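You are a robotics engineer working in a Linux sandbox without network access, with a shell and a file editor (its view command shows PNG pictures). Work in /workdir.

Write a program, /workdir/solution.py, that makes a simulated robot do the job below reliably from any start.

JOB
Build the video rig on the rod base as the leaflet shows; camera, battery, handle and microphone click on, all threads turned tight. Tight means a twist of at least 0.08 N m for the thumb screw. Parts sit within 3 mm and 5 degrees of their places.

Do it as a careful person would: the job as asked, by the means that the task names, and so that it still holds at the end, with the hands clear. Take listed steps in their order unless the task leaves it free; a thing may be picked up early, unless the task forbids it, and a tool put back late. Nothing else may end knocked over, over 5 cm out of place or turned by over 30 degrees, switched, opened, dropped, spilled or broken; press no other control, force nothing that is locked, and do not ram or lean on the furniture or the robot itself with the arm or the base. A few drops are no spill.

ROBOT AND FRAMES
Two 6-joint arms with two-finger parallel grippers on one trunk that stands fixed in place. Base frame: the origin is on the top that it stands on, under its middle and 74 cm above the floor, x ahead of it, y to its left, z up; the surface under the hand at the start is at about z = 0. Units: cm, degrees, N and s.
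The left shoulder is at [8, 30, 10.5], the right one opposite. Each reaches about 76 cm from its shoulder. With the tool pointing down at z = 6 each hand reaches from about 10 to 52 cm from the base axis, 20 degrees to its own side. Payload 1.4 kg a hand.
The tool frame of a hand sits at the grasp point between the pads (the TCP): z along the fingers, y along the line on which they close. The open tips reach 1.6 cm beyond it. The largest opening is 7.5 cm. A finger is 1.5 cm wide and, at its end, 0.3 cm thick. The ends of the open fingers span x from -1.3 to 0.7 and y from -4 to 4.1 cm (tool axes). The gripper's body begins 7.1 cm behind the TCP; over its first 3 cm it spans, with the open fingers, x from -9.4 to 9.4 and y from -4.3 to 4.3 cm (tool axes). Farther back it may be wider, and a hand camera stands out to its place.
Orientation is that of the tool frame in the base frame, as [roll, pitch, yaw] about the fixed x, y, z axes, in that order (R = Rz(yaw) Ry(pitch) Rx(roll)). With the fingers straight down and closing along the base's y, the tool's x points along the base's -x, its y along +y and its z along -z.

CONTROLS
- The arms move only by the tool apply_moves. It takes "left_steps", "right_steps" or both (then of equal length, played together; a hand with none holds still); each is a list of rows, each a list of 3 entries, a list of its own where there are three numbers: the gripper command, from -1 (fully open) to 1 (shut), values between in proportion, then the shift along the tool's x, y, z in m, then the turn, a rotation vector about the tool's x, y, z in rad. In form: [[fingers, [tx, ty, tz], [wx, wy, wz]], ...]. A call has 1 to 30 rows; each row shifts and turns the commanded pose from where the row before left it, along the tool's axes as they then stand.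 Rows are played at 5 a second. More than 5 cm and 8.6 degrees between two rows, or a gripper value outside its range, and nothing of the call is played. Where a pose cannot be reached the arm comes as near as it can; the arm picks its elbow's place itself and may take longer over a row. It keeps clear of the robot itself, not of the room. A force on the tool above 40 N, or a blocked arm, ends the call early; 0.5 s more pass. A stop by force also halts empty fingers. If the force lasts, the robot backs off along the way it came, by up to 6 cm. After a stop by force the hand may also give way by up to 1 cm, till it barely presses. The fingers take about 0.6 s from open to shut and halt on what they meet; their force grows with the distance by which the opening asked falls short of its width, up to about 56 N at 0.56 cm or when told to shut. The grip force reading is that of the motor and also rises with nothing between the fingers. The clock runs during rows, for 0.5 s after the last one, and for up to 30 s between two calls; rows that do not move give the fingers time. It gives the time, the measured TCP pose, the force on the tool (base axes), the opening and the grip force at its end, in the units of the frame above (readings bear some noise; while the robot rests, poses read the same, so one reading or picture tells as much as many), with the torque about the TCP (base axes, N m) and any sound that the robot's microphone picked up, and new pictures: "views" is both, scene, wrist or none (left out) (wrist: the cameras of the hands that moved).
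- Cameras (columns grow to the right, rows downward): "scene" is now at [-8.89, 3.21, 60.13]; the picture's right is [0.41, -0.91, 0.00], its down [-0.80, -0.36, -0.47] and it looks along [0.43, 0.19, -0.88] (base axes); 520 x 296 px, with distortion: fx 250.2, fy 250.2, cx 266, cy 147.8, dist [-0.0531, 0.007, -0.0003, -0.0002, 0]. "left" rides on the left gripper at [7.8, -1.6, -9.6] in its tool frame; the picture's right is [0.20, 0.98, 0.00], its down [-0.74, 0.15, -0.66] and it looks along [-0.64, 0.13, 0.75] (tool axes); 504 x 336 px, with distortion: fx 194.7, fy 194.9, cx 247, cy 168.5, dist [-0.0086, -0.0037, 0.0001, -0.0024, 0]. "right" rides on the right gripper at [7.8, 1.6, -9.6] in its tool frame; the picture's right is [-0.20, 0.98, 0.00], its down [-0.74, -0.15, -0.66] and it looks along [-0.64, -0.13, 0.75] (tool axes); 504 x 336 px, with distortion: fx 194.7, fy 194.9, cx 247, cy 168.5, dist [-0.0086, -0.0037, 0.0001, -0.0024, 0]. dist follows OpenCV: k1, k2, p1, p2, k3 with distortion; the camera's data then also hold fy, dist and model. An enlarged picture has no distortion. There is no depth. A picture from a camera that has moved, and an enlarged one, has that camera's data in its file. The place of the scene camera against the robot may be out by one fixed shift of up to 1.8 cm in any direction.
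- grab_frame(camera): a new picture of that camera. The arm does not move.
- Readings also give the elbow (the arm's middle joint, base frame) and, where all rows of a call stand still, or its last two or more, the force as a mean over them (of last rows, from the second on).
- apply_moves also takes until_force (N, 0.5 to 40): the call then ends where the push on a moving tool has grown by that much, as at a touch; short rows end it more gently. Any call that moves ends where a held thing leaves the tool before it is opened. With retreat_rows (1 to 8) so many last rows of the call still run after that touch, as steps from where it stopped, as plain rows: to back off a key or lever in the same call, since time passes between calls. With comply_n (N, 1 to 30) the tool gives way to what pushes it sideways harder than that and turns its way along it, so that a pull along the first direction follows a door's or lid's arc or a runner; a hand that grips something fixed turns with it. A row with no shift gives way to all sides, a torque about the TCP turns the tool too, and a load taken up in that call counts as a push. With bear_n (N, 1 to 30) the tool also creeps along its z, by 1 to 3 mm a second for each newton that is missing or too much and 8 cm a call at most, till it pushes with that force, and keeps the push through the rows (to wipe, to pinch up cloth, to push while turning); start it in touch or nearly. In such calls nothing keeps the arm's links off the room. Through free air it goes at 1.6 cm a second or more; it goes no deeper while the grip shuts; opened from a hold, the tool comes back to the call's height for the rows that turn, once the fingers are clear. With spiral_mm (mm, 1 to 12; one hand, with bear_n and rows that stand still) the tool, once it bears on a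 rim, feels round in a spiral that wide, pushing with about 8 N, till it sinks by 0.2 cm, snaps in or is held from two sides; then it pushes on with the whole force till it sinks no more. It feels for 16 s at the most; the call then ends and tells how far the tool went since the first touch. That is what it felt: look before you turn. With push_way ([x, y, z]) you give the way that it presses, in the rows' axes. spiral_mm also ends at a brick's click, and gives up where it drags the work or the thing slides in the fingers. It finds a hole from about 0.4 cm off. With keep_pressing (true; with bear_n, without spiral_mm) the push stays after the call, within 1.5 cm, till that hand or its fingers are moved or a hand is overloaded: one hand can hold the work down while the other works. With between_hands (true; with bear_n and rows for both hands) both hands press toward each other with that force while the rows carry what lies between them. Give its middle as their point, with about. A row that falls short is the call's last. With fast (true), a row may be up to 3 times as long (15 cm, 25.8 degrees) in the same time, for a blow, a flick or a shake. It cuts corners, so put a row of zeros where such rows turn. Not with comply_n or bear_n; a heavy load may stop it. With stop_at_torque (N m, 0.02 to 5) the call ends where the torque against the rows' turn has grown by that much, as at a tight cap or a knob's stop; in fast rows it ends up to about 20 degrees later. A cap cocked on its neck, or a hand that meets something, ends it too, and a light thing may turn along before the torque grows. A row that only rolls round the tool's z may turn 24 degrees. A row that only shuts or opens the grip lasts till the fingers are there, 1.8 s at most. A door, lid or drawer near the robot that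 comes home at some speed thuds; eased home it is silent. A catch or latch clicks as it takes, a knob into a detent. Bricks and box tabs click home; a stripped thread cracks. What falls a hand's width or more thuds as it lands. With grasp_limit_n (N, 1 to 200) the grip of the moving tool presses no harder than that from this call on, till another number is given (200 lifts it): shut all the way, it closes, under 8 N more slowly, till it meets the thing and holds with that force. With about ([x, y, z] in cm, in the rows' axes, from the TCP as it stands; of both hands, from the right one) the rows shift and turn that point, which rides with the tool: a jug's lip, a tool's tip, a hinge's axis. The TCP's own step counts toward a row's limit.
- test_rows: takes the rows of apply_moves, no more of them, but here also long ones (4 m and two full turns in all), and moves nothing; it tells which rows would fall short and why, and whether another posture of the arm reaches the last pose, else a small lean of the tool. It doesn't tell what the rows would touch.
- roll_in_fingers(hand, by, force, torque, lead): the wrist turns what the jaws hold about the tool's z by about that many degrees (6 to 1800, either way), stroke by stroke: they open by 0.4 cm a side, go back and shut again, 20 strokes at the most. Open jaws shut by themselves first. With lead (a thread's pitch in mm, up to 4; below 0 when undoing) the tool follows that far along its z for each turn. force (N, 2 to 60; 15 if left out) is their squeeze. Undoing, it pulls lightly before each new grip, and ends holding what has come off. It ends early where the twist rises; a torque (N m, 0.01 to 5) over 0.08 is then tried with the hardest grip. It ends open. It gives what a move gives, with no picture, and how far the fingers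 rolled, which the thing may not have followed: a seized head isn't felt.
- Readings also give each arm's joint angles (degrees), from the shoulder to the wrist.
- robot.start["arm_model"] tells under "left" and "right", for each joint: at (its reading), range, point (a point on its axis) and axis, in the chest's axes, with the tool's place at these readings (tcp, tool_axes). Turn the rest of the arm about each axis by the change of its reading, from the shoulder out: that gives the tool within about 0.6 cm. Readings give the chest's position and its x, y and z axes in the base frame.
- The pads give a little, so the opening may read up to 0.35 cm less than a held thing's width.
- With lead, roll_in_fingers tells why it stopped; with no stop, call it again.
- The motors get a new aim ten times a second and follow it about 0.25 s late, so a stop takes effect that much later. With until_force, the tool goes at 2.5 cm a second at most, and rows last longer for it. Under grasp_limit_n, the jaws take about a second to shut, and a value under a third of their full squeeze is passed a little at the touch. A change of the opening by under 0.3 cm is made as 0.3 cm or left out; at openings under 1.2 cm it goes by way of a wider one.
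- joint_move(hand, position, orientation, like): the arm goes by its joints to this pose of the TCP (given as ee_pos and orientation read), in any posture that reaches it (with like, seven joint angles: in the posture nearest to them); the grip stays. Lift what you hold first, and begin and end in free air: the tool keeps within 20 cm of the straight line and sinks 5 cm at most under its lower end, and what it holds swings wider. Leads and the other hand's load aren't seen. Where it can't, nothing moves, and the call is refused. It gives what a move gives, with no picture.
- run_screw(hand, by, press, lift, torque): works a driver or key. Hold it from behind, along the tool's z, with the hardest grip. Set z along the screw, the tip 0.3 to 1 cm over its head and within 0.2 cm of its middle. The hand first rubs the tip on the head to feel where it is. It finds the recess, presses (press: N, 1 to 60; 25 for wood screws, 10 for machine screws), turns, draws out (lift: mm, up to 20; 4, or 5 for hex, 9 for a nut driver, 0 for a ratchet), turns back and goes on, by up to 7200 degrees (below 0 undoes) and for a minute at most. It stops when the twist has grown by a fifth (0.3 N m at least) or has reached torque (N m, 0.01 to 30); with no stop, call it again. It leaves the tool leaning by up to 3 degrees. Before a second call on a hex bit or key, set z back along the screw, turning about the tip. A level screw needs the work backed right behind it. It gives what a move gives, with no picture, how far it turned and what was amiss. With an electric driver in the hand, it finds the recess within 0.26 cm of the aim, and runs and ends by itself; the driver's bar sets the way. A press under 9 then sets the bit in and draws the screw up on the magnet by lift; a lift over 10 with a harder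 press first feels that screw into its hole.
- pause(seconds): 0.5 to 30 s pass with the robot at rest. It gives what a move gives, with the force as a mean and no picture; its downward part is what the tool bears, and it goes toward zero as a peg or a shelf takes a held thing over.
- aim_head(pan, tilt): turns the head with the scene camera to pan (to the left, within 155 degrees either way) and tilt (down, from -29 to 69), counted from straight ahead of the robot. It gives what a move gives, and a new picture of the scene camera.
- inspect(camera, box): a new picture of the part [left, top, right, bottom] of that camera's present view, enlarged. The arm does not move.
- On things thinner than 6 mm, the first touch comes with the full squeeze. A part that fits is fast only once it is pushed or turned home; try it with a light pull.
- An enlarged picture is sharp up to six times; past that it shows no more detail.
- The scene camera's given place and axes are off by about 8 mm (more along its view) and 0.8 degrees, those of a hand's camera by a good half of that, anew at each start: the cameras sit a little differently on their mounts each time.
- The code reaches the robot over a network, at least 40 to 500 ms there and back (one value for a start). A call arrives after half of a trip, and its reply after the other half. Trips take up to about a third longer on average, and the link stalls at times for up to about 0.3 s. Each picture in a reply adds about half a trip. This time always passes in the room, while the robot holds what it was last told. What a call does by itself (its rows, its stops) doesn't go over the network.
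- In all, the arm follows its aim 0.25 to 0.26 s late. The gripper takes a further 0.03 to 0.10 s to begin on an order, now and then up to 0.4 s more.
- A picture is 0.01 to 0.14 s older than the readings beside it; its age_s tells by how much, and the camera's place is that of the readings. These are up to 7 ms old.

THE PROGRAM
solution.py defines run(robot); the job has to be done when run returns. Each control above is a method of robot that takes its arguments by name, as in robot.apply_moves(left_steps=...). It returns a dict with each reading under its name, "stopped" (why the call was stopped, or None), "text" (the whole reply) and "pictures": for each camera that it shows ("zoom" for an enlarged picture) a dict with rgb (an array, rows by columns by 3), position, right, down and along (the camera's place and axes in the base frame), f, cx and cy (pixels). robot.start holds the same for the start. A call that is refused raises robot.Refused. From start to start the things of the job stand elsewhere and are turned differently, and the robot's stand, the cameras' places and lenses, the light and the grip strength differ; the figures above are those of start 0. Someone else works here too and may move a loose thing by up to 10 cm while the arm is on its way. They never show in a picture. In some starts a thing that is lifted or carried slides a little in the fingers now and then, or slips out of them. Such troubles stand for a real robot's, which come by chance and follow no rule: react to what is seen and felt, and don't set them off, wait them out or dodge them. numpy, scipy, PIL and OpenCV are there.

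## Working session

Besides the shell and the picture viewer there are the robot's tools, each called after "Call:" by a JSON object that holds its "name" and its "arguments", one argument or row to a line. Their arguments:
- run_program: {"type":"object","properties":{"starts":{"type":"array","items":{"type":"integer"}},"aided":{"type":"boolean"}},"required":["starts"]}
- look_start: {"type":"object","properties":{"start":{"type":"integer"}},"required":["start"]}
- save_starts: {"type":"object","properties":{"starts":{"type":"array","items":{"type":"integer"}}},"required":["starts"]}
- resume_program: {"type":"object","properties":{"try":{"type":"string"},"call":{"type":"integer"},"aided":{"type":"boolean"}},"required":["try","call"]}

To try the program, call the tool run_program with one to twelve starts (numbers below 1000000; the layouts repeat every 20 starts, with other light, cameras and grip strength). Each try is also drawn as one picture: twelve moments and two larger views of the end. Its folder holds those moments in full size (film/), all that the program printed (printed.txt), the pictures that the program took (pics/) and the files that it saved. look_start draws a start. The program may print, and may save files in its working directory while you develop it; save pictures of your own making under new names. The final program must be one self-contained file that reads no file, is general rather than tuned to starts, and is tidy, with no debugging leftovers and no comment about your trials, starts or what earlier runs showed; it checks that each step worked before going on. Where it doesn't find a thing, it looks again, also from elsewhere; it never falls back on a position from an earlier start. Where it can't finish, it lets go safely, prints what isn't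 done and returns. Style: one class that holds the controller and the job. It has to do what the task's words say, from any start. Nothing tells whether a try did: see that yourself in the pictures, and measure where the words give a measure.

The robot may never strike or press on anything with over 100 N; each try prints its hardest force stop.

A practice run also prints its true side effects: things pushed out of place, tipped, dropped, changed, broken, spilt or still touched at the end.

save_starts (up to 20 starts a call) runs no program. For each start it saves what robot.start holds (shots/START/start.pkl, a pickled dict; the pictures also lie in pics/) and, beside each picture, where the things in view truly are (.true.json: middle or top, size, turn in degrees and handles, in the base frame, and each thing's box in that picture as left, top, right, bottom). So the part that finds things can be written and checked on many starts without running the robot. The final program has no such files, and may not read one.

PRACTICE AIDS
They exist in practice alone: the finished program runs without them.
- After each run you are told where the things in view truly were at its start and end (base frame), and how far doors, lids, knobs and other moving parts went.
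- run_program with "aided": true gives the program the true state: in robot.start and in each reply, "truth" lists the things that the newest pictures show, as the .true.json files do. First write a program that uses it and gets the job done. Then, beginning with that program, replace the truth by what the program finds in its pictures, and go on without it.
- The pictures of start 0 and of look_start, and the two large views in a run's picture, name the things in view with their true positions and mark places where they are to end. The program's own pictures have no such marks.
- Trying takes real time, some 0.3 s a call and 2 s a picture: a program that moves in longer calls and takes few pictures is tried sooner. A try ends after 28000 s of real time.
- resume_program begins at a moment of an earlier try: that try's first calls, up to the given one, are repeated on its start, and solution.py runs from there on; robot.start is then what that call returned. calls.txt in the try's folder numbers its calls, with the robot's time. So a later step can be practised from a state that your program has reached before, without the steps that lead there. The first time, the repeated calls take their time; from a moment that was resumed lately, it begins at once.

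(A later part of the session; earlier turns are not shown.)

```bash
cd /workdir; cat src/f_plan.py src/e_move.py
```

```text
    # ------------------------------------------------------------ planning

    def price(self, kind, place, grasps):
        """What each hand, spin and grasp costs at a place, going by the arms' reach and the room over the table."""
        tools = place.pose @ kind.spins[:, None] @ grasps.poses
        place.reach, place.room = np.full((2, 2) + tools.shape[:2], np.inf)
        place.checked = False
        for side, hand in enumerate(HANDS):
            spins, which = np.nonzero(tools[..., 2, 2] < place.steepness)
            left = np.full(len(spins), np.inf)
            for back, way, lean in ((0, 0, place.lean), (APPROACH, 0, 2 * place.lean), (0, 1, 2 * place.lean)):
                at = shifted(tools[spins, which] @ frame(-back * Z), way * place.way)
                middles = carry(inverse(grasps.poses[which]), kind.model.middle[None])[:, 0]
                left = np.minimum(left, leeway_under(hand, self.joints_for(hand, at, lean), middles, 0 if back else kind.weight))
                spins, which, left = spins[left > 0], which[left > 0], left[left > 0]
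            short = -leeway(self.joints_for(hand, tools[spins, which])).clip(max=0)
            middles, radii = hand_balls(hand, kind.opening(grasps.widths[which]))
            points = carry(tools[spins, which], middles)
            place.room[side, spins, which] = np.min(points[..., 2] - radii - floor_height(points), 1, initial=0.5)
            place.reach[side, spins, which] = 3 / (left + 3) + 0.5 * (1 + tools[spins, which, 2, 2]) + 0.15 * short + place.cost

    def check_room(self, name, place, grasps, skip):
        """Measure how close the arm comes to all other things at a place."""
        place.checked = True
        for side, hand in enumerate(HANDS):
            spins, which = np.nonzero(np.isfinite(place_costs(place)[side]))
            for first in range(0, len(spins), 60):
                some = spins[first:first + 60], which[first:first + 60]
                tools, widths = place.pose @ self.parts[name].spins[some[0]] @ grasps.poses[some[1]], grasps.widths[some[1]]
                poses = [tools @ frame(-back * APPROACH * Z) for back in (0, 0.4, 1)]
                poses += [shifted(tools, share * place.way) for share in (0.5, 1)]
                openings = np.concatenate(3 * [self.parts[name].opening(widths)] + 2 * [widths])
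                room = self.room(hand, self.joints_for(hand, np.vstack(poses), 2 * place.lean), openings, [name, *skip], None, 0.5, True)
                place.room[side][some] = room.reshape(5, -1).min(0)

    def crowding(self, kind, pose, obstacles, cap):
        """The room between a part at a pose and each obstacle, up to a cap."""
        points = carry(pose, kind.hull)
        return np.array([gaps(model, carry(inverse(at), points), np.zeros(len(points)), cap).min()
                         if np.linalg.norm(carry(at, model.middle[None]) - points[0]) < model.radius + 2 * kind.model.radius + cap
                         else cap for model, at in obstacles])

    def free_places(self, name, final=False):
        """Places on the board and the table, away from the rig, to set a part down; at worst the way it is held."""
        kind, obstacles = self.parts[name], self.obstacles([name]) + [(self.building_room, self.pose("base"))]
        spots = corners(np.arange(-17, 19, 1.5), np.arange(-33, 47, 1.5), 0)
        radius = min(kind.model.radius, 4.5)
        spots = spots[floor_height(spots, 0.6 * radius + 1) == floor_height(spots, -0.6 * radius - 1)]
        room = np.min([gaps(model, carry(inverse(pose), spots + 1.5 * Z), np.zeros(len(spots)), 12) for model, pose in obstacles], 0)
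        if final:
            room[np.linalg.norm(spots - self.pose(name)[:3, 3], axis=1) < 8] = 0
        rests, places = [(down, kind.unsteady * (down @ Z < -0.9)) for down in kind.rests], []
        if self.parents[name] in HANDS:
            rests.append((self.values[name][2, :3], 12.0))
        while room.max() > radius + 1 and len(places) < 300:
            spot = spots[room.argmax()]
            room[np.linalg.norm(spots - spot, axis=1) < 8] = 0
            for (down, cost), yaw in itertools.product(rests, np.radians(np.arange(0, 360, 30))):
                axes = turn(2, yaw) @ Rotation.align_vectors([-Z], [down])[0].as_matrix()
                position = (spot - axes @ kind.model.middle) * [1, 1, 0] + (floor_height(spot) - lowest(kind.model, axes)) * Z
                points = carry(frame(position, axes), kind.hull)
                low = points[points[:, 2] < floor_height(spot) + 1.1]
                level = all((floor_height(low, rim) == floor_height(spot)).all() for rim in (0.7, -0.7))
                if level and self.crowding(kind, frame(position, axes), obstacles, 1.5).min() >= 1.5:
                    places.append(make_place(frame(position, axes), final=final, cost=cost + 1.5 * (floor_height(spot) == 0)))
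        return places

    def seats(self, name):
        """The part's holders that are free."""
        return [make_place(seat, Z, SEAT_DEPTHS[PARTS[name]]) for seat in SEATS.get(PARTS[name], [])
                if PARTS[name] in SEAT_DEPTHS and self.crowding(self.parts[name], seat, self.obstacles([name])[3:], 0.5).min(initial=1) >= 0.5]

    def plan(self, name, goals, skip=()):
        """The cheapest moves that bring a part to one of its goals, with a new grasp on the way where needed."""
        kind, holder = self.parts[name], self.parents[name]
        grasps = SimpleNamespace(poses=kind.grasps, widths=kind.widths, costs=kind.costs + self.mishaps.get(name, 0), pairs={})
        if holder in HANDS:
            grasps.poses = np.vstack([kind.grasps, inverse(self.values[name])[None]])
            grasps.widths, grasps.costs = np.r_[kind.widths, self.opening(holder)], np.r_[grasps.costs, 9]
        start = make_place(self.pose(name), Z, 2.0, lean=8)
        self.price(kind, start, grasps)
        if holder in HANDS:
            start.reach[:], start.room[:], start.checked = np.inf, 0.5, True
            start.reach[HANDS.index(holder), 0, -1] = -9
        places, best = [start], None
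        for more in (lambda: goals + self.seats(name), lambda: self.free_places(name)):
            for place in more():
                self.price(kind, place, grasps)
                places.append(place)
            best = self.cheapest(name, places, grasps, skip)
            if best and best[-1].total < REGRASP * (min(len(best), 2) + 2) or np.isinf(place_costs(start)).all():
                break
        return best

    def cheapest(self, name, places, grasps, skip):
        """The best chain of moves from the first place to a final one; room is checked only where it leads.

        The graph's nodes are the places and then the holds: each grasp in the left hand, then in the right.
        """
        spins, count, size = self.parts[name].spins, len(places), len(grasps.poses)
        final = np.flatnonzero([place.final for place in places])
        costs = np.array([place_costs(place).min(1).ravel() for place in places])
        taking = np.tile(grasps.costs, 2) + REGRASP
        while len(final):
            at, hold = np.nonzero(np.isfinite(costs))
            back = at > 0
            graph = csr_matrix((np.r_[costs[at, hold] + taking[hold], costs[at, hold][back]],
                                (np.r_[at, count + hold[back]], np.r_[count + hold, at[back]])), (count + 2 * size,) * 2)
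            so_far, before = dijkstra(graph, indices=0, return_predecessors=True)
            to_go, after, _ = dijkstra(graph.T, indices=final, return_predecessors=True, min_only=True)
            passing = self.best_handover(name, grasps, so_far[count:], (to_go[count:] + taking), to_go[0])
            if passing is None and np.isinf(to_go[0]):
                break
            chain = [0] if passing is None else [count + passing.giving, count + passing.taking]
            while before[chain[0]] >= 0:
                chain.insert(0, before[chain[0]])
            while after[chain[-1]] >= 0:
                chain.append(after[chain[-1]])
            unchecked = [node for node in chain if node < count and not places[node].checked]
            for node in unchecked:
                self.check_room(name, places[node], grasps, skip)
                costs[node] = place_costs(places[node]).min(1).ravel()
            if unchecked:
                continue
            moves = []
            for origin, hold, end in zip(chain, chain[1:], chain[2:]):
                if hold >= count:
                    side, which = divmod(hold - count, size)
                    spin = [spins[place_costs(places[node])[side, :, which].argmin()] if node < count else passing.spin
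                            for node in (origin, end)]
                    moves.append(SimpleNamespace(hand=HANDS[side], which=which, grasp=spin[0] @ grasps.poses[which],
                                                 width=grasps.widths[which], to=places[end] if end < count else None,
                                                 turn=spin[1] @ inverse(spin[0]), total=passing.total if passing else to_go[0]))
            return moves
        return None

    def best_handover(self, name, grasps, so_far, to_go, bound):
        """The cheapest way to pass a part from hand to hand, if it beats a bound."""
        spins, radius, size = self.parts[name].spins, self.model(name).radius, len(grasps.poses)
        spins = spins[::max(1, len(spins) // 8)]
        offers = []
        for side in (0, 1):
            gives, takes = (first * size + np.argsort(costs[first * size:][:size])[:120]
                            for first, costs in ((side, so_far), (1 - side, to_go)))
            give, take, spin = (grid.ravel() for grid in np.meshgrid(gives, takes, np.arange(len(spins))))
            facing_each_other = np.einsum("ni,nij,nj->n", grasps.poses[give % size, :3, 2], spins[spin, :3, :3],
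                                          grasps.poses[take % size, :3, 2])
            least = so_far[give] + to_go[take] + HANDOVER + 2 * self.fumbles.count(name) + 1.5 * (facing_each_other + 0.5).clip(0)
            offers.append(np.c_[least, give, take, spin][(facing_each_other < 0.5) & (least < bound)])
        offers, best = np.vstack(offers), None
        for least, *key in offers[np.argsort(offers[:, 0])[:6000]]:
            if least > bound - 0.3:
                break
            give, take, spin = key = tuple(map(int, key))
            giver, a, b = HANDS[give // size], grasps.poses[give % size], spins[spin] @ grasps.poses[take % size]
            if key not in grasps.pairs:
                widths = grasps.widths[[give % size, take % size]]
                grasps.pairs[key] = [room_between(giver, (a, b), widths, self.parts[name].opening(widths)), None]
            room = grasps.pairs[key][0]
            total = least + 0.5 / min(room, 0.8) - 0.625 if room > np.clip(0.12 * radius, 0.25, 0.6) else np.inf
            if total < bound and grasps.pairs[key][1] is None:
                grasps.pairs[key][1] = self.meeting(name, giver, a, b) is not None
            if total < bound and grasps.pairs[key][1]:
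                bound, best = total, SimpleNamespace(giving=give, taking=take, spin=spins[spin], total=total)
        return best

    def meeting(self, name, giver, giving, taking):
        """The giver's posture in which the other hand best comes at a part, given both grasps."""
        kind, hands = self.parts[name], (giver, other_hand(giver))
        rng = np.random.default_rng(0)
        axes = Rotation.random(8000, rng).as_matrix()
        middles = carry(self.values["stand"], rng.uniform((17, -18, 15), (45, 18, 33), (len(axes), 3)))
        poses = frame(middles - axes @ kind.model.middle, axes)
        left, backs = np.full(len(poses), np.inf), frame(-np.outer((0, APPROACH, 2.2 * APPROACH), Z))
        for (back, weight), (hand, grasp) in itertools.product(zip(backs[::-1], (0, 0, kind.weight)), zip(hands, (giving, taking))):
            joints = self.joints_for(hand, poses @ grasp @ back)
            left = np.minimum(left, leeway_under(hand, joints, self.middle(name, inverse(grasp)), weight))
            poses, left = poses[left > 3], left[left > 3]
        costs = 20 / (left + 5) + 0.04 * carry(poses, kind.model.middle[None])[:, 0, 2]
        costs += sum(2 * (np.abs(self.joints_for(hand, poses @ grasp)[:, 0]) - 0.9).clip(0) for hand, grasp in zip(hands, (giving, taking)))
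        for pose in poses[np.argsort(costs)[:25]]:
            joints = [self.joints_for(hand, pose @ grasp @ backs) for hand, grasp in zip(hands, (giving, taking))]
            if room_between_arms(hands, joints) > 2 and all(
                    self.room(hand, at, WIDEST, [name], carry(inverse(grasp), kind.hull), 3.5, True).min() >= 3.5
                    for hand, at, grasp in zip(hands, joints, (giving, taking))):
                return joints[0][0]
        return None

    def in_the_way(self, name, goal):
        """The loose parts that a part would run into on its way to a goal."""
        others = [other for other in self.loose() if other != name]
        room = [self.crowding(self.parts[name], shifted(goal.pose, share * goal.way),
                              [(self.model(other), self.pose(other)) for other in others], 1.0) for share in (0, 0.5, 1.1)]
        return [other for other, least in zip(others, np.min(room, 0)) if least < 0.6]

    def neighbours(self, name, goal):
        """The loose parts that are near a part or its goal, the nearest first."""
        others = [other for other in self.loose() if other != name]
        room = np.min([self.crowding(self.parts[name], pose, [(self.model(other), self.pose(other)) for other in others], 10)
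                       for pose in (self.pose(name), goal.pose, shifted(goal.pose, goal.way))], 0)
        return [others[index] for index in np.argsort(room) if room[index] < 10]

    # ------------------------------------------------------------ moving

    def obstacles(self, skip=()):
        fixed = [(self.stand, self.values["stand"]), (self.keep_out, np.eye(4)), (self.furniture, np.eye(4))]
        return fixed + [(kind.model, self.pose(name)) for name, kind in self.parts.items() if name not in skip]

    def room(self, hand, joints, opening, skip=(), load=None, cap=1.0, ahead=False):
        """The least room around an arm, its hand and the points of its load, for each posture.

        When planning ahead, the other arm counts as parked.
        """
        arm, arm_radii, tools = arm_balls(hand, joints)
        arm, tools = carry(self.values["stand"], arm), self.values["stand"] @ tools @ self.values[hand]
        middles, radii = hand_balls(hand, opening)
        points, radii = carry(tools, middles), radii + 0.12 * np.minimum(radii, 3)
        if load is not None:
            points, radii = np.concatenate([points, carry(tools, load)], 1), np.r_[radii, np.zeros(len(load))]
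        coarse = (radii > 1) | (np.arange(len(radii)) % 8 == 0)
        between = np.linalg.norm(points[:, coarse, None] - arm[:, None, :10], axis=3)
        least = (between - radii[coarse, None] - arm_radii[:10]).min((1, 2)) - 0.6
        points = np.concatenate([points, arm[:, 3:]], 1)
        radii = np.broadcast_to(np.r_[radii, arm_radii[3:] + 0.3], points.shape[:2])
        room = np.minimum(points[..., 2] - radii - floor_height(points) - self.headroom, cap)
        others, other_radii = self.balls(other_hand(hand), parked(other_hand(hand)) if ahead else None)
        other_radii = other_radii + 0.7 * (other_radii > 3.5)
        near = cdist(points.reshape(-1, 3), others[other_radii > 3]).min(1).reshape(room.shape) < (14 if ahead else 20)
        room[near] = np.minimum(room[near], (cdist(points[near], others) - other_radii).min(1) - radii[near])
        for model, pose in self.obstacles(skip if ahead else [*skip, self.held(hand)]):
            near = np.sum((points - carry(pose, model.middle[None])[0]) ** 2, 2) < (model.radius + radii + cap) ** 2
            room[near] = np.minimum(room[near], gaps(model, carry(inverse(pose), points[near]), radii[near], cap))
        return np.minimum(room.min(1), least)

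    def load(self, hand):
        name = self.held(hand)
        return None if name is None else carry(self.values[name], self.parts[name].hull)

    def route(self, hand, goal):
        """Postures that lead to a goal clear of everything; away from both ends the room has to widen."""
        ends, load, burden = np.array([self.joints(hand), goal]), self.load(hand), self.burden(hand)
        end_tools = skeleton(hand, ends)[2]
        lifted = np.vstack([solve_arm(hand, shifted(end_tools @ frame(-back * Z), up * Z))
                            for back, up in ((0, 3), (2.5, 0), (5, 0), (9, 0), (0, 7), (4, 4), (0, 12))]).clip(LOWER, UPPER)

        def room(joints):
            return self.room(hand, joints, self.opening(hand), (), load, self.margin + 0.1)
        allowed = np.minimum(0.7 * room(ends), room(ends) - 0.05)
        least_leeway = min(leeway_under(hand, ends, *burden).min(), -5) - 1
        for widening, count, scatter in ((0.12, 250, 0.2), (0.05, 400, 0.35), (0.02, 600, 0.5)):
            def free(joints):
                distance, angle = apart(skeleton(hand, joints)[2][:, None], end_tools)
                wanted = np.minimum((allowed + widening * (distance + angle / 8)).min(1), self.margin)
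                return (room(joints) >= wanted) & (leeway_under(hand, joints, *burden) > least_leeway)
            blend, height = self.rng.uniform(-0.15, 1.15, (count, 1)).clip(0, 1), self.rng.uniform(0, 1.2, (count, 1))
            nodes = ends[0] + blend * (ends[1] - ends[0])
            nodes = np.vstack([nodes + height * (raised(nodes) - nodes), np.repeat(lifted, count // 50, 0)])
            nodes = np.vstack([lifted, raised(ends), nodes + scatter * self.rng.standard_normal(nodes.shape)]).clip(LOWER, UPPER)
            path = shortest_way(np.vstack([ends, nodes[free(nodes)]]), free)
            if path is not None:
                return path
        raise RuntimeError(f"no clear way for the {hand} arm")

    def rows(self, hand, path, lags):
        """Rows that aim the motors by some lags beyond true postures, and the motors' last aim."""
        motors, burden = path - self.values[hand + " arm"], self.burden(hand)
        aims = (motors - sag(hand, motors, *burden) - torques(hand, motors, *burden) / STIFFNESS
                + lags + BACKLASH * np.clip(2 * lags / FRICTION_LAG, -1, 1))
        tools = skeleton(hand, np.vstack([self.aims[hand], aims]))[2]
        steps = to_twist(inverse(tools[:-1]) @ tools[1:])
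        return [[self.grip[hand], (step[:3] / 100).tolist(), step[3:].tolist()] for step in steps], aims[-1]

    def play(self, orders, **options):
        """Play each hand's rows and keep track of the motors' aims; tells whether a twist ended them."""
        steps = {hand + "_steps": rows for hand, (rows, _) in orders.items()}
        stopped = self.note(self.robot.apply_moves(**steps, **options))["stopped"]
        for hand, (_, aim) in orders.items():
            self.aims[hand] = self.motors[hand] if stopped else aim
        if stopped and "torque grew" not in stopped:
            raise RuntimeError(f"a move was stopped: {stopped}")
        return bool(stopped)

    def relax(self, *hands, beyond=0.0):
        """Take the aims back to where the arms are, so that they carry their burdens and no longer push."""
        most = max(np.abs(self.lag(hand)).sum() for hand in hands)
        shares = np.linspace(1, 0, min(int(most / 0.04) + 3, 31))[1:, None]
        if most > beyond:
            self.play({hand: self.rows(hand, self.joints(hand) + 0 * shares, shares * self.lag(hand)) for hand in hands})

    def assume_lag(self, hand, lags):
        self.aims[hand] = self.aims[hand] + lags - self.lag(hand)

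    def drive(self, hand, path):
        """Go through postures in free air, where each joint that runs trails by its friction."""
        self.relax(hand, beyond=0.06)
        for piece in np.array_split(path, -(-len(path) // 30)):
            before, anchor, lags = self.motors[hand], self.joints(hand), [self.lag(hand).clip(-FRICTION_LAG, FRICTION_LAG)]
            for joints in piece:
                moving = np.abs(joints - anchor) > np.radians(0.03)
                lags.append(np.where(moving, np.sign(joints - anchor) * FRICTION_LAG, lags[-1]))
                anchor = np.where(moving, joints, anchor)
            self.play({hand: self.rows(hand, piece, np.array(lags[1:]))})
            if self.held(hand) and self.opening(hand) < EMPTY:
                raise RuntimeError(f"the {self.held(hand)} has slipped out of the fingers")
            ran = np.abs(self.motors[hand] - before) > np.radians(0.15)
            self.assume_lag(hand, np.where(ran, lags[-1], self.lag(hand).clip(-1.5 * FRICTION_LAG, 1.5 * FRICTION_LAG)))

    def shake(self, hand, path, strength=2.5, fading=9):
        """Go through postures with a tremble that frees the joints of friction and fades at the end."""
        self.relax(hand, beyond=0.06)
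        points, axes, tool = skeleton(hand, path[-1])
        signs = np.array(list(itertools.product((1, -1), repeat=6))) * FRICTION_LAG
        pattern = signs[np.linalg.norm(signs @ np.cross(axes, tool[:3, 3] + 2 * tool[:3, 2] - points), axis=1)[:32].argmin()]
        path = np.vstack([path] + fading * [path[-1]])
        left = np.arange(len(path))[::-1]
        lags = strength * np.outer(np.minimum(left / fading, 1) * (-1) ** left, pattern)
        for piece in np.array_split(np.arange(len(path)), -(-len(path) // 30)):
            self.play({hand: self.rows(hand, path[piece], lags[piece])})
            if "would meet" in self.reply["text"]:
                raise RuntimeError(f"the {hand} arm is too near the robot itself")

    def glide(self, hand, postures):
        """Go through postures by the joints, easing in and out of each leg."""
        path = []
        for a, b in zip(postures, postures[1:]):
            tools = skeleton(hand, np.linspace(a, b, 21))[2]
            distance, angle = apart(tools[:-1], tools[1:])
            shares = np.linspace(0, 1, int(20 * 1.5 * max(distance.max() / 4, angle.max() / 7)) + 3)[1:, None]
            path += list(a + (3 * shares ** 2 - 2 * shares ** 3) * (b - a))
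        self.drive(hand, np.array(path))

    def travel(self, hand, joints):
        """Go to a posture through free air, with the other arm out of the way."""
        self.park(other_hand(hand))
        self.glide(hand, self.route(hand, joints))

    def idle(self, hand):
        """Whether a hand is empty but still out over the work."""
        return self.held(hand) is None and np.abs(self.joints(hand) - parked(hand)).max() > 0.2

    def park(self, *hands):
        for hand in filter(self.idle, hands):
            self.glide(hand, self.route(hand, parked(hand)))

    def line(self, hand, tool, step, lean=0.0):
        """Postures along the straight way to a pose of the tool."""
        now = self.pose(hand)
        distance, angle = apart(now, tool)
        shares = np.sin(np.linspace(0, np.pi / 2, int(1.5 * max(distance, angle / 4) / step) + 3)[1:, None])
        path = self.joints_for(hand, now @ from_twist(shares * to_twist(inverse(now) @ tool)), lean)
        if leeway(path).min() < -4:
            raise RuntimeError(f"out of the {hand} arm's reach")
        return path

    def slide(self, hand, tool, step=0.8, lean=0.0):
        self.drive(hand, self.line(hand, tool, step, lean))

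    def within_reach(self, hand, tool, lean):
        return self.values["stand"] @ skeleton(hand, self.joints_for(hand, tool, lean))[2] @ self.values[hand]

    def settle(self, hand, tool, tolerance, points=np.zeros((1, 3)), loose=np.zeros(3)):
        """Shake the arm in free air till these points of the tool are in place, less exactly along one way."""
        if max(np.divide(apart(self.pose(hand), tool), (1.5, 3))) > 1:
            self.slide(hand, tool)
        for attempt in range(5):
            self.shake(hand, self.joints_for(hand, tool[None]))
            self.assume_lag(hand, 0.4 * self.lag(hand).clip(-FRICTION_LAG, FRICTION_LAG))
            errors = carry(self.pose(hand), points) - carry(tool, points)
            if np.linalg.norm(errors - 0.7 * np.outer(errors @ loose, loose), axis=1).max() < tolerance + 0.015 * attempt:
                break

    def set_fingers(self, hand, opening, **options):
        self.grip[hand] = float(np.clip(1 - 2 * opening / WIDEST, -1, 1))
        self.play({hand: ([[self.grip[hand], [0, 0, 0], [0, 0, 0]]], self.aims[hand])}, **options)

    def obscured(self, hand, point, eyes):
        """Which lines of sight to a point the other arm or a thing blocks."""
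        spots = (point + np.linspace(0.08, 0.8, 14)[:, None, None] * (eyes - point)).reshape(-1, 3)
        middles, radii = self.balls(other_hand(hand))
        room = [gaps(model, carry(inverse(pose), spots), np.zeros(len(spots)), 1) for model, pose in self.obstacles()
                if np.linalg.norm(carry(pose, model.middle[None]) - point) > 1]
        return (np.min(room + [(cdist(spots, middles) - radii).min(1)], 0).reshape(14, -1) < 0.3).any(0)

    def peer(self, hand, point, reach, used, across=np.zeros(3)):
        """Bring a hand's camera to a new posture that sees a point from this far, best at right angles to some way."""
        self.park(other_hand(hand))
        yaw, lean, side = np.radians(corners(np.arange(-180, 180, 15), np.arange(-45, 76, 15), (-45, -25, 0, 25, 45))).T
        tools = frame(axes=turn(2, yaw) @ turn(1, np.pi - lean) @ turn(0, side))
        mount = self.values[hand + " camera"]
        gaze = unit(mount[:3, 2] - 0.3 * mount[:3, 1])
        tools[:, :3, 3] = point - tools[:, :3, :3] @ (mount[:3, 3] + reach * gaze)
        joints = self.joints_for(hand, tools)
        gazes, joints = tools[leeway(joints) > 3, :3, :3] @ gaze, joints[leeway(joints) > 3]
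        if not len(joints):
            return False
        costs = 4 * np.linalg.norm(gazes + Z, axis=1) + 10 * np.abs(gazes @ across) + 8 * self.obscured(hand, point, point - reach * gazes)
        costs += 0.3 * np.linalg.norm(joints - self.joints(hand), axis=1)
        for other in used:
            costs += 6 * np.exp(-np.linalg.norm(joints - other, axis=1))
        for index in np.argsort(costs):
            if self.room(hand, joints[index:index + 1], self.opening(hand), (), self.load(hand), 5.0) > self.margin + 0.5:
                self.travel(hand, joints[index])
                used.append(joints[index])
                return True
        return False

    def calibrate(self, hand):
        """Learn the arm's errors from looks at the rod base in different postures."""
        used, seen = [], 0
        for point, reach in (((2, 6), 30), ((0, 0), 25), ((6, 8), 23), ((0, -3), 23), ((0, 5), 22), ((3, 3), 28), ((5, 0), 26), ((0, 0), 32)):
            if not self.peer(hand, np.r_[point, 5] + 3 * SIDE[hand] * Y, reach, used):
                continue
            view = self.take(hand)
            if self.observe(view, "bench", 0.55, 1 if seen else 4):
                seen += 1
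                self.observe(view, hand, 0.6, 2)
                self.learn_board(view)
                if seen == 5:
                    return
        if seen < 2:
            raise RuntimeError(f"the {hand} hand's camera did not find the rod base")
```

Call:
{"name": "run_program", "arguments": {
  "starts": [1,7,10,12,3,13,14,15,16,17,18,19],
  "aided": true
}}

```text
start 1: the program ran to its end; ended at 29 s after 7 calls; force stops 0; side effects: none; picture: runs/048_start1/film.png
truly, at the start (base frame, cm): rig rod middle [28.8, 34.5, 1.5], turned 21.0 degrees; rig rod middle [48.0, 36.4, 1.5], turned -78.0 degrees; lens support middle [24.9, 24.2, 2.8], turned 157.0 degrees; matte box hood middle [29.3, 51.0, 6.1], turned 143.0 degrees; orange filter slide middle [43.0, 27.8, 5.8], turned -90.0 degrees; green filter slide middle [43.0, 22.2, 5.8], turned -90.0 degrees; thumb screw middle [50.2, -0.8, 1.8], turned -68.0 degrees; thumb screw middle [50.4, 21.0, 1.8], turned -175.0 degrees; box camera middle [22.2, -15.5, 3.6], turned 165.0 degrees; block battery middle [47.5, -20.7, 2.8], turned -71.0 degrees; top handle middle [37.0, -13.0, 3.8], turned -90.0 degrees; rig microphone middle [41.7, 2.2, 2.0], turned 0.0 degrees; white lead middle [42.0, -33.0, 0.3]; green lead middle [42.0, -36.5, 0.3]; yellow lead middle [42.0, -40.0, 0.3]; video rig work board middle [35.5, 13.5, 1.5], turned -90.0 degrees
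truly, at the end (base frame, cm): rig rod middle [28.8, 34.5, 1.5], turned 21.0 degrees; rig rod middle [48.0, 36.4, 1.5], turned -78.0 degrees; lens support middle [24.9, 24.2, 2.8], turned 157.0 degrees; matte box hood middle [29.3, 51.0, 6.1], turned 143.0 degrees; orange filter slide middle [43.0, 27.8, 5.8], turned -90.0 degrees; green filter slide middle [43.0, 22.2, 5.8], turned -90.0 degrees; thumb screw middle [50.2, -0.8, 1.8], turned -68.0 degrees; thumb screw middle [50.4, 21.0, 1.8], turned -175.0 degrees; box camera middle [22.2, -15.5, 3.6], turned 165.0 degrees; block battery middle [47.5, -20.7, 2.8], turned -71.0 degrees; top handle middle [37.0, -13.0, 3.8], turned -90.0 degrees; rig microphone middle [41.7, 2.2, 2.0], turned 0.0 degrees
left ['far rod'] troubles 0

start 7: the program ran to its end; ended at 31 s after 7 calls; force stops 0; side effects: none; picture: runs/048_start7/film.png
truly, at the start (base frame, cm): rig rod middle [23.1, 26.0, 1.5], turned 24.0 degrees; rig rod middle [46.3, 15.4, 1.5], turned -62.0 degrees; lens support middle [28.1, 4.6, 2.8], turned -113.0 degrees; matte box hood middle [22.1, 12.5, 6.1], turned 101.0 degrees; orange filter slide middle [43.0, 2.8, 5.8], turned -90.0 degrees; green filter slide middle [43.0, -2.8, 5.8], turned -90.0 degrees; thumb screw middle [55.5, -1.6, 0.9], turned -178.0 degrees; thumb screw middle [50.1, -14.5, 1.8], turned -100.0 degrees; box camera middle [17.9, -43.2, 3.1], turned 144.0 degrees; block battery middle [44.8, -53.2, 2.8], turned -91.0 degrees; top handle middle [41.0, -41.9, 2.1], turned 38.0 degrees; rig microphone middle [45.3, -32.1, 2.3], turned -23.0 degrees; blue lead middle [42.0, 36.0, 0.3]; red lead middle [42.0, 40.0, 0.3]; rod base middle [30.0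, -18.0, 2.8], turned -90.0 degrees; blue plug middle [25.0, 36.0, 0.6], turned -90.0 degrees
truly, at the end (base frame, cm): rig rod middle [23.1, 26.0, 1.5], turned 24.0 degrees; rig rod middle [46.3, 15.4, 1.5], turned -62.0 degrees; lens support middle [28.1, 4.6, 2.8], turned -113.0 degrees; matte box hood middle [22.1, 12.5, 6.1], turned 101.0 degrees; orange filter slide middle [43.0, 2.8, 5.8], turned -90.0 degrees; green filter slide middle [43.0, -2.8, 5.8], turned -90.0 degrees; thumb screw middle [55.5, -1.6, 0.9], turned -178.0 degrees; thumb screw middle [50.1, -14.5, 1.8], turned -100.0 degrees; box camera middle [17.9, -43.2, 3.1], turned 144.0 degrees; block battery middle [44.8, -53.2, 2.8], turned -91.0 degrees; top handle middle [41.0, -41.9, 2.1], turned 38.0 degrees; rig microphone middle [45.3, -32.1, 2.3], turned -23.0 degrees
left ['far rod'] troubles 0

start 10: the program ran to its end; ended at 30 s after 7 calls; force stops 0; side effects: none; picture: runs/048_start10/film.png
truly, at the start (base frame, cm): rig rod middle [33.6, 20.0, 2.3], turned -90.0 degrees; rig rod middle [46.3, 22.7, 1.5], turned -174.0 degrees; lens support middle [24.0, 27.9, 2.8], turned -103.0 degrees; matte box hood middle [22.9, 17.8, 6.1], turned 82.0 degrees; orange filter slide middle [43.0, 2.8, 5.8], turned -90.0 degrees; green filter slide middle [43.0, -2.8, 5.8], turned -90.0 degrees; thumb screw middle [49.4, 0.9, 1.8], turned -162.0 degrees; thumb screw middle [49.7, -14.5, 1.8], turned -163.0 degrees; box camera middle [20.8, -40.5, 3.6], turned 42.0 degrees; block battery middle [44.2, -41.5, 2.8], turned -178.0 degrees; top handle middle [42.7, -51.4, 2.1], turned -138.0 degrees; rig microphone middle [50.7, -33.0, 1.7], turned -87.0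 degrees; blue lead middle [42.0, 36.0, 0.3]; red lead middle [42.0, 40.0, 0.3]; rod base middle [30.0, -18.0, 2.8], turned -90.0 degrees; blue plug middle [25.0, 36.0, 0.6], turned -90.0 degrees
truly, at the end (base frame, cm): rig rod middle [33.6, 20.0, 2.3], turned -90.0 degrees; rig rod middle [46.3, 22.7, 1.5], turned -174.0 degrees; lens support middle [24.0, 27.9, 2.8], turned -103.0 degrees; matte box hood middle [22.9, 17.8, 6.1], turned 82.0 degrees; orange filter slide middle [43.0, 2.8, 5.8], turned -90.0 degrees; green filter slide middle [43.0, -2.8, 5.8], turned -90.0 degrees; thumb screw middle [49.4, 0.9, 1.8], turned -162.0 degrees; thumb screw middle [49.7, -14.5, 1.8], turned -163.0 degrees; box camera middle [20.8, -40.5, 3.6], turned 42.0 degrees; block battery middle [44.2, -41.5, 2.8], turned -178.0 degrees; top handle middle [42.7, -51.4, 2.1], turned -138.0 degrees; rig microphone middle [50.7, -33.0, 1.7], turned -87.0 degrees; yellow plug middle [23.9, -65.1, 0.7], turned -90.0 degrees
left ['far rod'] troubles 0

start 12: the program ran to its end; ended at 28 s after 7 calls; force stops 0; side effects: none; picture: runs/048_start12/film.png
truly, at the start (base frame, cm): rig rod middle [21.5, 34.7, 1.5], turned -161.0 degrees; rig rod middle [41.1, 36.9, 1.5], turned 96.0 degrees; lens support middle [20.9, 48.3, 2.8], turned 108.0 degrees; matte box hood middle [24.6, 20.9, 6.1], turned -10.0 degrees; orange filter slide middle [43.0, 22.8, 5.8], turned -90.0 degrees; green filter slide middle [43.0, 17.2, 5.8], turned -90.0 degrees; thumb screw middle [39.5, -8.4, 1.8], turned -128.0 degrees; thumb screw middle [42.3, -1.0, 1.8], turned -88.0 degrees; box camera middle [17.6, -25.1, 3.3], turned 76.0 degrees; block battery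 middle [52.1, -18.5, 2.6], turned 0.0 degrees; top handle middle [36.4, -21.2, 2.1], turned 136.0 degrees; rig microphone middle [48.0, -5.6, 2.3], turned -105.0 degrees; white lead middle [42.0, -38.0, 0.3]; green lead middle [42.0, -41.5, 0.3]; yellow lead middle [42.0, -45.0, 0.3]; white plug middle [25.0, -38.0, 0.6], turned -90.0 degrees
truly, at the end (base frame, cm): rig rod middle [21.5, 34.7, 1.5], turned -161.0 degrees; rig rod middle [41.1, 36.9, 1.5], turned 96.0 degrees; lens support middle [20.9, 48.3, 2.8], turned 108.0 degrees; matte box hood middle [24.6, 20.9, 6.1], turned -10.0 degrees; orange filter slide middle [43.0, 22.8, 5.8], turned -90.0 degrees; green filter slide middle [43.0, 17.2, 5.8], turned -90.0 degrees; thumb screw middle [39.5, -8.4, 1.8], turned -128.0 degrees; thumb screw middle [42.3, -1.0, 1.8], turned -88.0 degrees; box camera middle [17.6, -25.1, 3.3], turned 76.0 degrees; block battery middle [52.1, -18.5, 2.6], turned 0.0 degrees; top handle middle [36.4, -21.2, 2.1], turned 136.0 degrees; rig microphone middle [48.0, -5.6, 2.3], turned -105.0 degrees
left ['far rod'] troubles 0

start 3: the program ran to its end; ended at 31 s after 7 calls; force stops 0; side effects: none; picture: runs/048_start3/film.png
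truly, at the start (base frame, cm): rig rod middle [21.8, 20.7, 1.5], turned 101.0 degrees; rig rod middle [47.3, 27.5, 1.5], turned 5.0 degrees; lens support middle [31.9, 8.6, 2.8], turned 10.0 degrees; matte box hood middle [23.4, 38.4, 6.1], turned -102.0 degrees; orange filter slide middle [43.0, 12.8, 5.8], turned -90.0 degrees; green filter slide middle [43.0, 7.2, 5.8], turned -90.0 degrees; thumb screw middle [46.4, 19.4, 1.8], turned -55.0 degrees; thumb screw middle [51.1, -5.5, 1.3], turned -3.0 degrees; box camera middle [21.6, -31.7, 3.6], turned 103.0 degrees; block battery middle [43.8, -32.0, 2.8], turned -136.0 degrees; top handle middle [45.5, -40.9, 2.1], turned -160.0 degrees; rig microphone middle [41.9, -18.4, 2.2], turned 28.0 degrees; blue lead middle [42.0, 46.0, 0.3]; white lead middle [42.0, -48.0, 0.3]; red lead middle [42.0, 50.0, 0.3]; green lead middle [42.0, -51.5, 0.3]
truly, at the end (base frame, cm): rig rod middle [21.8, 20.7, 1.5], turned 101.0 degrees; rig rod middle [47.3, 27.5, 1.5], turned 5.0 degrees; lens support middle [31.9, 8.6, 2.8], turned 10.0 degrees; matte box hood middle [23.4, 38.4, 6.1], turned -102.0 degrees; orange filter slide middle [43.0, 12.8, 5.8], turned -90.0 degrees; green filter slide middle [43.0, 7.2, 5.8], turned -90.0 degrees; thumb screw middle [46.4, 19.4, 1.8], turned -55.0 degrees; thumb screw middle [51.1, -5.5, 1.3], turned -3.0 degrees; box camera middle [21.6, -31.7, 3.6], turned 103.0 degrees; block battery middle [43.8, -32.0, 2.8], turned -136.0 degrees; top handle middle [45.5, -40.9, 2.1], turned -160.0 degrees; rig microphone middle [41.9, -18.4, 2.2], turned 28.0 degrees
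left ['far rod'] troubles 0

start 13: the program ran to its end; ended at 28 s after 7 calls; force stops 0; side effects: none; picture: runs/048_start13/film.png
truly, at the start (base frame, cm): rig rod middle [33.6, 40.0, 2.3], turned -90.0 degrees; rig rod middle [44.3, 46.9, 1.5], turned 180.0 degrees; lens support middle [28.5, 21.7, 2.8], turned -125.0 degrees; matte box hood middle [22.0, 43.1, 6.1], turned -104.0 degrees; orange filter slide middle [43.0, 22.8, 5.8], turned -90.0 degrees; green filter slide middle [43.0, 17.2, 5.8], turned -90.0 degrees; thumb screw middle [44.0, 0.8, 1.7], turned -87.0 degrees; thumb screw middle [36.0, 23.3, 1.8], turned 151.0 degrees; box camera middle [22.9, -20.6, 3.6], turned 175.0 degrees; block battery middle [45.1, -24.7, 2.8], turned -167.0 degrees; top handle middle [36.3, -33.9, 1.9], turned -12.0 degrees; rig microphone middle [45.5, -12.6, 2.3], turned -29.0 degrees; white lead middle [42.0, -38.0, 0.3]; green lead middle [42.0, -41.5, 0.3]; yellow lead middle [42.0, -45.0, 0.3]; white plug middle [25.0, -38.0, 0.6], turned -90.0 degrees
truly, at the end (base frame, cm): rig rod middle [33.6, 40.0, 2.3], turned -90.0 degrees; rig rod middle [44.3, 46.9, 1.5], turned 180.0 degrees; lens support middle [28.5, 21.7, 2.8], turned -125.0 degrees; matte box hood middle [22.0, 43.1, 6.1], turned -104.0 degrees; orange filter slide middle [43.0, 22.8, 5.8], turned -90.0 degrees; green filter slide middle [43.0, 17.2, 5.8], turned -90.0 degrees; thumb screw middle [44.0, 0.8, 1.7], turned -87.0 degrees; thumb screw middle [36.0, 23.3, 1.8], turned 151.0 degrees; box camera middle [22.9, -20.6, 3.6], turned 175.0 degrees; block battery middle [45.1, -24.7, 2.8], turned -167.0 degrees; top handle middle [36.3, -33.9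, 1.9], turned -12.0 degrees; rig microphone middle [45.5, -12.6, 2.3], turned -29.0 degrees
left ['far rod'] troubles 0

start 14: the program ran to its end; ended at 29 s after 7 calls; force stops 0; side effects: none; picture: runs/048_start14/film.png
truly, at the start (base frame, cm): rig rod middle [23.5, -7.9, 1.5], turned 1.0 degrees; rig rod middle [44.3, 11.5, 1.5], turned -105.0 degrees; lens support middle [22.8, 11.5, 2.8], turned 38.0 degrees; matte box hood middle [33.7, 18.8, 6.1], turned 94.0 degrees; orange filter slide middle [43.0, -7.2, 5.8], turned -90.0 degrees; green filter slide middle [43.0, -12.8, 5.8], turned -90.0 degrees; thumb screw middle [50.1, -20.3, 1.8], turned 150.0 degrees; box camera middle [17.4, -52.9, 3.3], turned -9.0 degrees; block battery middle [45.1, -49.9, 2.8], turned -160.0 degrees; top handle middle [42.1, -56.7, 2.1], turned -179.0 degrees; rig microphone middle [43.6, -32.7, 2.0], turned -1.0 degrees; red lead middle [42.0, 30.0, 0.3]; blue lead middle [42.0, 26.0, 0.3]; rod base middle [30.0, -28.0, 2.8], turned -90.0 degrees; video rig work board middle [35.5, -21.5, 1.5], turned -90.0 degrees; red plug middle [25.0, 30.0, 0.6], turned -90.0 degrees
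truly, at the end (base frame, cm): rig rod middle [23.5, -7.9, 1.5], turned 1.0 degrees; rig rod middle [44.3, 11.5, 1.5], turned -105.0 degrees; lens support middle [22.8, 11.5, 2.8], turned 38.0 degrees; matte box hood middle [33.7, 18.8, 6.1], turned 94.0 degrees; orange filter slide middle [43.0, -7.2, 5.8], turned -90.0 degrees; green filter slide middle [43.0, -12.8, 5.8], turned -90.0 degrees; thumb screw middle [49.7, -8.7, 1.8], turned -77.0 degrees; thumb screw middle [50.1, -20.3, 1.8], turned 150.0 degrees; box camera middle [17.4, -52.9, 3.3], turned -9.0 degrees; block battery middle [45.1, -49.9, 2.8], turned -160.0 degrees; top handle middle [42.1, -56.7, 2.1], turned -179.0 degrees; rig microphone middle [43.6, -32.7, 2.0], turned -1.0 degrees; green plug middle [24.7, -71.4, 0.6], turned -90.0 degrees
left ['far rod'] troubles 0

start 15: the program ran to its end; ended at 29 s after 7 calls; force stops 0; side effects: none; picture: runs/048_start15/film.png
truly, at the start (base frame, cm): rig rod middle [25.8, 12.2, 1.5], turned 157.0 degrees; rig rod middle [43.8, 34.3, 1.5], turned -14.0 degrees; lens support middle [27.5, 30.4, 2.8], turned -85.0 degrees; matte box hood middle [31.7, 44.0, 6.1], turned -72.0 degrees; orange filter slide middle [43.0, 17.8, 5.8], turned -90.0 degrees; green filter slide middle [43.0, 12.2, 5.8], turned -90.0 degrees; thumb screw middle [42.0, 22.2, 1.8], turned 157.0 degrees; thumb screw middle [46.2, -4.5, 1.8], turned -163.0 degrees; box camera middle [24.6, -31.6, 3.6], turned -128.0 degrees; block battery middle [46.4, -32.9, 2.8], turned -168.0 degrees; top handle middle [40.1, -23.8, 2.1], turned -13.0 degrees; rig microphone middle [50.0, -10.3, 2.0], turned 90.0 degrees; white lead middle [42.0,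 -43.0, 0.3]; green lead middle [42.0, -46.5, 0.3]; yellow lead middle [42.0, -50.0, 0.3]; blue lead middle [42.0, 51.0, 0.3]
truly, at the end (base frame, cm): rig rod middle [25.8, 12.2, 1.5], turned 157.0 degrees; rig rod middle [43.8, 34.3, 1.5], turned -14.0 degrees; lens support middle [27.5, 30.4, 2.8], turned -85.0 degrees; matte box hood middle [31.7, 44.0, 6.1], turned -72.0 degrees; orange filter slide middle [43.0, 17.8, 5.8], turned -90.0 degrees; green filter slide middle [43.0, 12.2, 5.8], turned -90.0 degrees; thumb screw middle [42.0, 22.2, 1.8], turned 157.0 degrees; thumb screw middle [46.2, -4.5, 1.8], turned -163.0 degrees; box camera middle [24.6, -31.6, 3.6], turned -128.0 degrees; block battery middle [46.4, -32.9, 2.8], turned -168.0 degrees; top handle middle [40.1, -23.8, 2.1], turned -13.0 degrees; rig microphone middle [50.0, -10.3, 2.0], turned 90.0 degrees
left ['far rod'] troubles 0

start 16: the program ran to its end; ended at 29 s after 7 calls; force stops 0; side effects: none; picture: runs/048_start16/film.png
truly, at the start (base frame, cm): rig rod middle [27.3, 27.1, 1.5], turned -146.0 degrees; rig rod middle [42.6, 34.9, 1.6], turned 38.0 degrees; matte box hood middle [24.0, 53.5, 6.1], turned -133.0 degrees; orange filter slide middle [43.0, 27.8, 5.8], turned -90.0 degrees; green filter slide middle [43.0, 22.2, 5.8], turned -90.0 degrees; thumb screw middle [46.3, 4.3, 1.8], turned -163.0 degrees; thumb screw middle [50.1, 15.5, 1.8], turned -164.0 degrees; box camera middle [26.9, -22.2, 3.6], turned -120.0 degrees; block battery middle [37.4, -26.3, 2.8], turned -100.0 degrees; top handle middle [44.7, -18.0, 2.1], turned 96.0 degrees; rig microphone middle [43.0, -5.7, 2.3], turned -77.0 degrees; white lead middle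 [42.0, -33.0, 0.3]; green lead middle [42.0, -36.5, 0.3]; yellow lead middle [42.0, -40.0, 0.3]; video rig work board middle [35.5, 13.5, 1.5], turned -90.0 degrees; white plug middle [25.0, -33.0, 0.6], turned -90.0 degrees
truly, at the end (base frame, cm): rig rod middle [27.3, 27.1, 1.5], turned -146.0 degrees; rig rod middle [42.6, 34.9, 1.6], turned 38.0 degrees; lens support middle [21.9, 42.2, 2.8], turned -114.0 degrees; matte box hood middle [24.0, 53.5, 6.1], turned -133.0 degrees; orange filter slide middle [43.0, 27.8, 5.8], turned -90.0 degrees; green filter slide middle [43.0, 22.2, 5.8], turned -90.0 degrees; thumb screw middle [46.3, 4.3, 1.8], turned -163.0 degrees; thumb screw middle [50.1, 15.5, 1.8], turned -164.0 degrees; box camera middle [26.9, -22.2, 3.6], turned -120.0 degrees; block battery middle [37.4, -26.3, 2.8], turned -100.0 degrees; top handle middle [44.7, -18.0, 2.1], turned 96.0 degrees; rig microphone middle [43.0, -5.7, 2.3], turned -77.0 degrees
left ['far rod'] troubles 0

start 17: the program ran to its end; ended at 28 s after 7 calls; force stops 0; side effects: none; picture: runs/048_start17/film.png
truly, at the start (base frame, cm): rig rod middle [28.6, 24.8, 1.6], turned -35.0 degrees; rig rod middle [44.7, 26.9, 1.5], turned -72.0 degrees; lens support middle [29.2, 18.1, 2.8], turned 154.0 degrees; matte box hood middle [25.5, 38.4, 6.1], turned -90.0 degrees; orange filter slide middle [43.0, 17.8, 5.8], turned -90.0 degrees; green filter slide middle [43.0, 12.2, 5.8], turned -90.0 degrees; thumb screw middle [47.9, -14.3, 2.0], turned -19.0 degrees; thumb screw middle [45.7, 7.0, 1.8], turned 120.0 degrees; box camera middle [21.7, -28.7, 3.6], turned -146.0 degrees; block battery middle [47.6, -33.5, 2.8], turned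 -107.0 degrees; top handle middle [51.1, -22.9, 2.0], turned -90.0 degrees; rig microphone middle [48.6, -2.4, 2.0], turned 85.0 degrees; white lead middle [42.0, -43.0, 0.3]; green lead middle [42.0, -46.5, 0.3]; yellow lead middle [42.0, -50.0, 0.3]; blue lead middle [42.0, 51.0, 0.3]
truly, at the end (base frame, cm): rig rod middle [28.6, 24.8, 1.6], turned -35.0 degrees; rig rod middle [44.7, 26.9, 1.5], turned -72.0 degrees; lens support middle [29.2, 18.1, 2.8], turned 154.0 degrees; matte box hood middle [25.5, 38.4, 6.1], turned -90.0 degrees; orange filter slide middle [43.0, 17.8, 5.8], turned -90.0 degrees; green filter slide middle [43.0, 12.2, 5.8], turned -90.0 degrees; thumb screw middle [47.9, -14.3, 2.0], turned -19.0 degrees; thumb screw middle [45.7, 7.0, 1.8], turned 120.0 degrees; box camera middle [21.7, -28.7, 3.6], turned -146.0 degrees; block battery middle [47.6, -33.5, 2.8], turned -107.0 degrees; top handle middle [51.1, -22.9, 2.0], turned -90.0 degrees; rig microphone middle [48.6, -2.4, 2.0], turned 85.0 degrees
left ['far rod'] troubles 0

start 18: the program ran to its end; ended at 29 s after 7 calls; force stops 0; side effects: none; picture: runs/048_start18/film.png
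truly, at the start (base frame, cm): rig rod middle [27.2, 28.0, 1.5], turned -135.0 degrees; rig rod middle [40.3, 11.9, 1.5], turned 50.0 degrees; lens support middle [29.4, 1.0, 2.8], turned 140.0 degrees; matte box hood middle [21.0, 13.5, 6.1], turned -166.0 degrees; orange filter slide middle [43.0, 2.8, 5.8], turned -90.0 degrees; green filter slide middle [43.0, -2.8, 5.8], turned -90.0 degrees; thumb screw middle [40.1, -10.7, 1.8], turned -62.0 degrees; thumb screw middle [49.8, -10.2, 1.8], turned -109.0 degrees; box camera middle [22.5, -45.3, 3.6], turned -58.0 degrees; block battery middle [38.7, -49.0, 2.8], turned 176.0 degrees; top handle middle [45.1, -41.3, 2.1], turned -169.0 degrees; rig microphone middle [49.3, -31.7, 2.0], turned 2.0 degrees; blue lead middle [42.0, 36.0, 0.3]; red lead middle [42.0, 40.0, 0.3]; rod base middle [30.0, -18.0, 2.8], turned -90.0 degrees; blue plug middle [25.0, 36.0, 0.6], turned -90.0 degrees
truly, at the end (base frame, cm): rig rod middle [27.2, 28.0, 1.5], turned -135.0 degrees; rig rod middle [40.3, 11.9, 1.5], turned 50.0 degrees; lens support middle [29.4, 1.0, 2.8], turned 140.0 degrees; matte box hood middle [21.0, 13.5, 6.1], turned -166.0 degrees; orange filter slide middle [43.0, 2.8, 5.8], turned -90.0 degrees; green filter slide middle [43.0, -2.8, 5.8], turned -90.0 degrees; thumb screw middle [40.1, -10.7, 1.8], turned -62.0 degrees; thumb screw middle [49.8, -10.2, 1.8], turned -109.0 degrees; box camera middle [22.5, -45.3, 3.6], turned -58.0 degrees; block battery middle [38.7, -49.0, 2.8], turned 176.0 degrees; top handle middle [45.1, -41.3, 2.1], turned -169.0 degrees; rig microphone middle [49.3, -31.7, 2.0], turned 2.0 degrees
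left ['far rod'] troubles 0

start 19: the program ran to its end; ended at 29 s after 7 calls; force stops 0; side effects: none; picture: runs/048_start19/film.png
truly, at the start (base frame, cm): rig rod middle [28.4, 41.3, 1.5], turned -90.0 degrees; rig rod middle [46.4, 44.6, 1.5], turned -29.0 degrees; lens support middle [25.1, 21.3, 2.8], turned 79.0 degrees; matte box hood middle [19.5, 41.9, 6.1], turned -36.0 degrees; orange filter slide middle [43.0, 22.8, 5.8], turned -90.0 degrees; green filter slide middle [43.0, 17.2, 5.8], turned -90.0 degrees; thumb screw middle [49.9, 8.5, 1.8], turned -86.0 degrees; thumb screw middle [39.5, 12.2, 1.8], turned -128.0 degrees; box camera middle [22.0, -21.7, 3.6], turned 114.0 degrees; block battery middle [37.0, -29.0, 4.6], turned -90.0 degrees; top handle middle [46.6, -29.0, 2.1], turned 66.0 degrees; rig microphone middle [41.0, -11.7, 2.0], turned -129.0 degrees; white lead middle [42.0, -38.0, 0.3]; green lead middle [42.0, -41.5, 0.3]; yellow lead middle [42.0, -45.0, 0.3]; white plug middle [25.0, -38.0, 0.6], turned -90.0 degrees
truly, at the end (base frame, cm): rig rod middle [28.4, 41.3, 1.5], turned -90.0 degrees; rig rod middle [46.4, 44.6, 1.5], turned -29.0 degrees; lens support middle [25.1, 21.3, 2.8], turned 79.0 degrees; matte box hood middle [19.5, 41.9, 6.1], turned -36.0 degrees; orange filter slide middle [43.0, 22.8, 5.8], turned -90.0 degrees; green filter slide middle [43.0, 17.2, 5.8], turned -90.0 degrees; thumb screw middle [49.9, 8.5, 1.8], turned -86.0 degrees; thumb screw middle [39.5, 12.2, 1.8], turned -128.0 degrees; box camera middle [22.0, -21.7, 3.6], turned 114.0 degrees; block battery middle [37.0, -29.0, 4.6], turned -90.0 degrees; top handle middle [46.6, -29.0, 2.1],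 turned 66.0 degrees; rig microphone middle [41.0, -11.7, 2.0], turned -129.0 degrees
left ['far rod'] troubles 0
```

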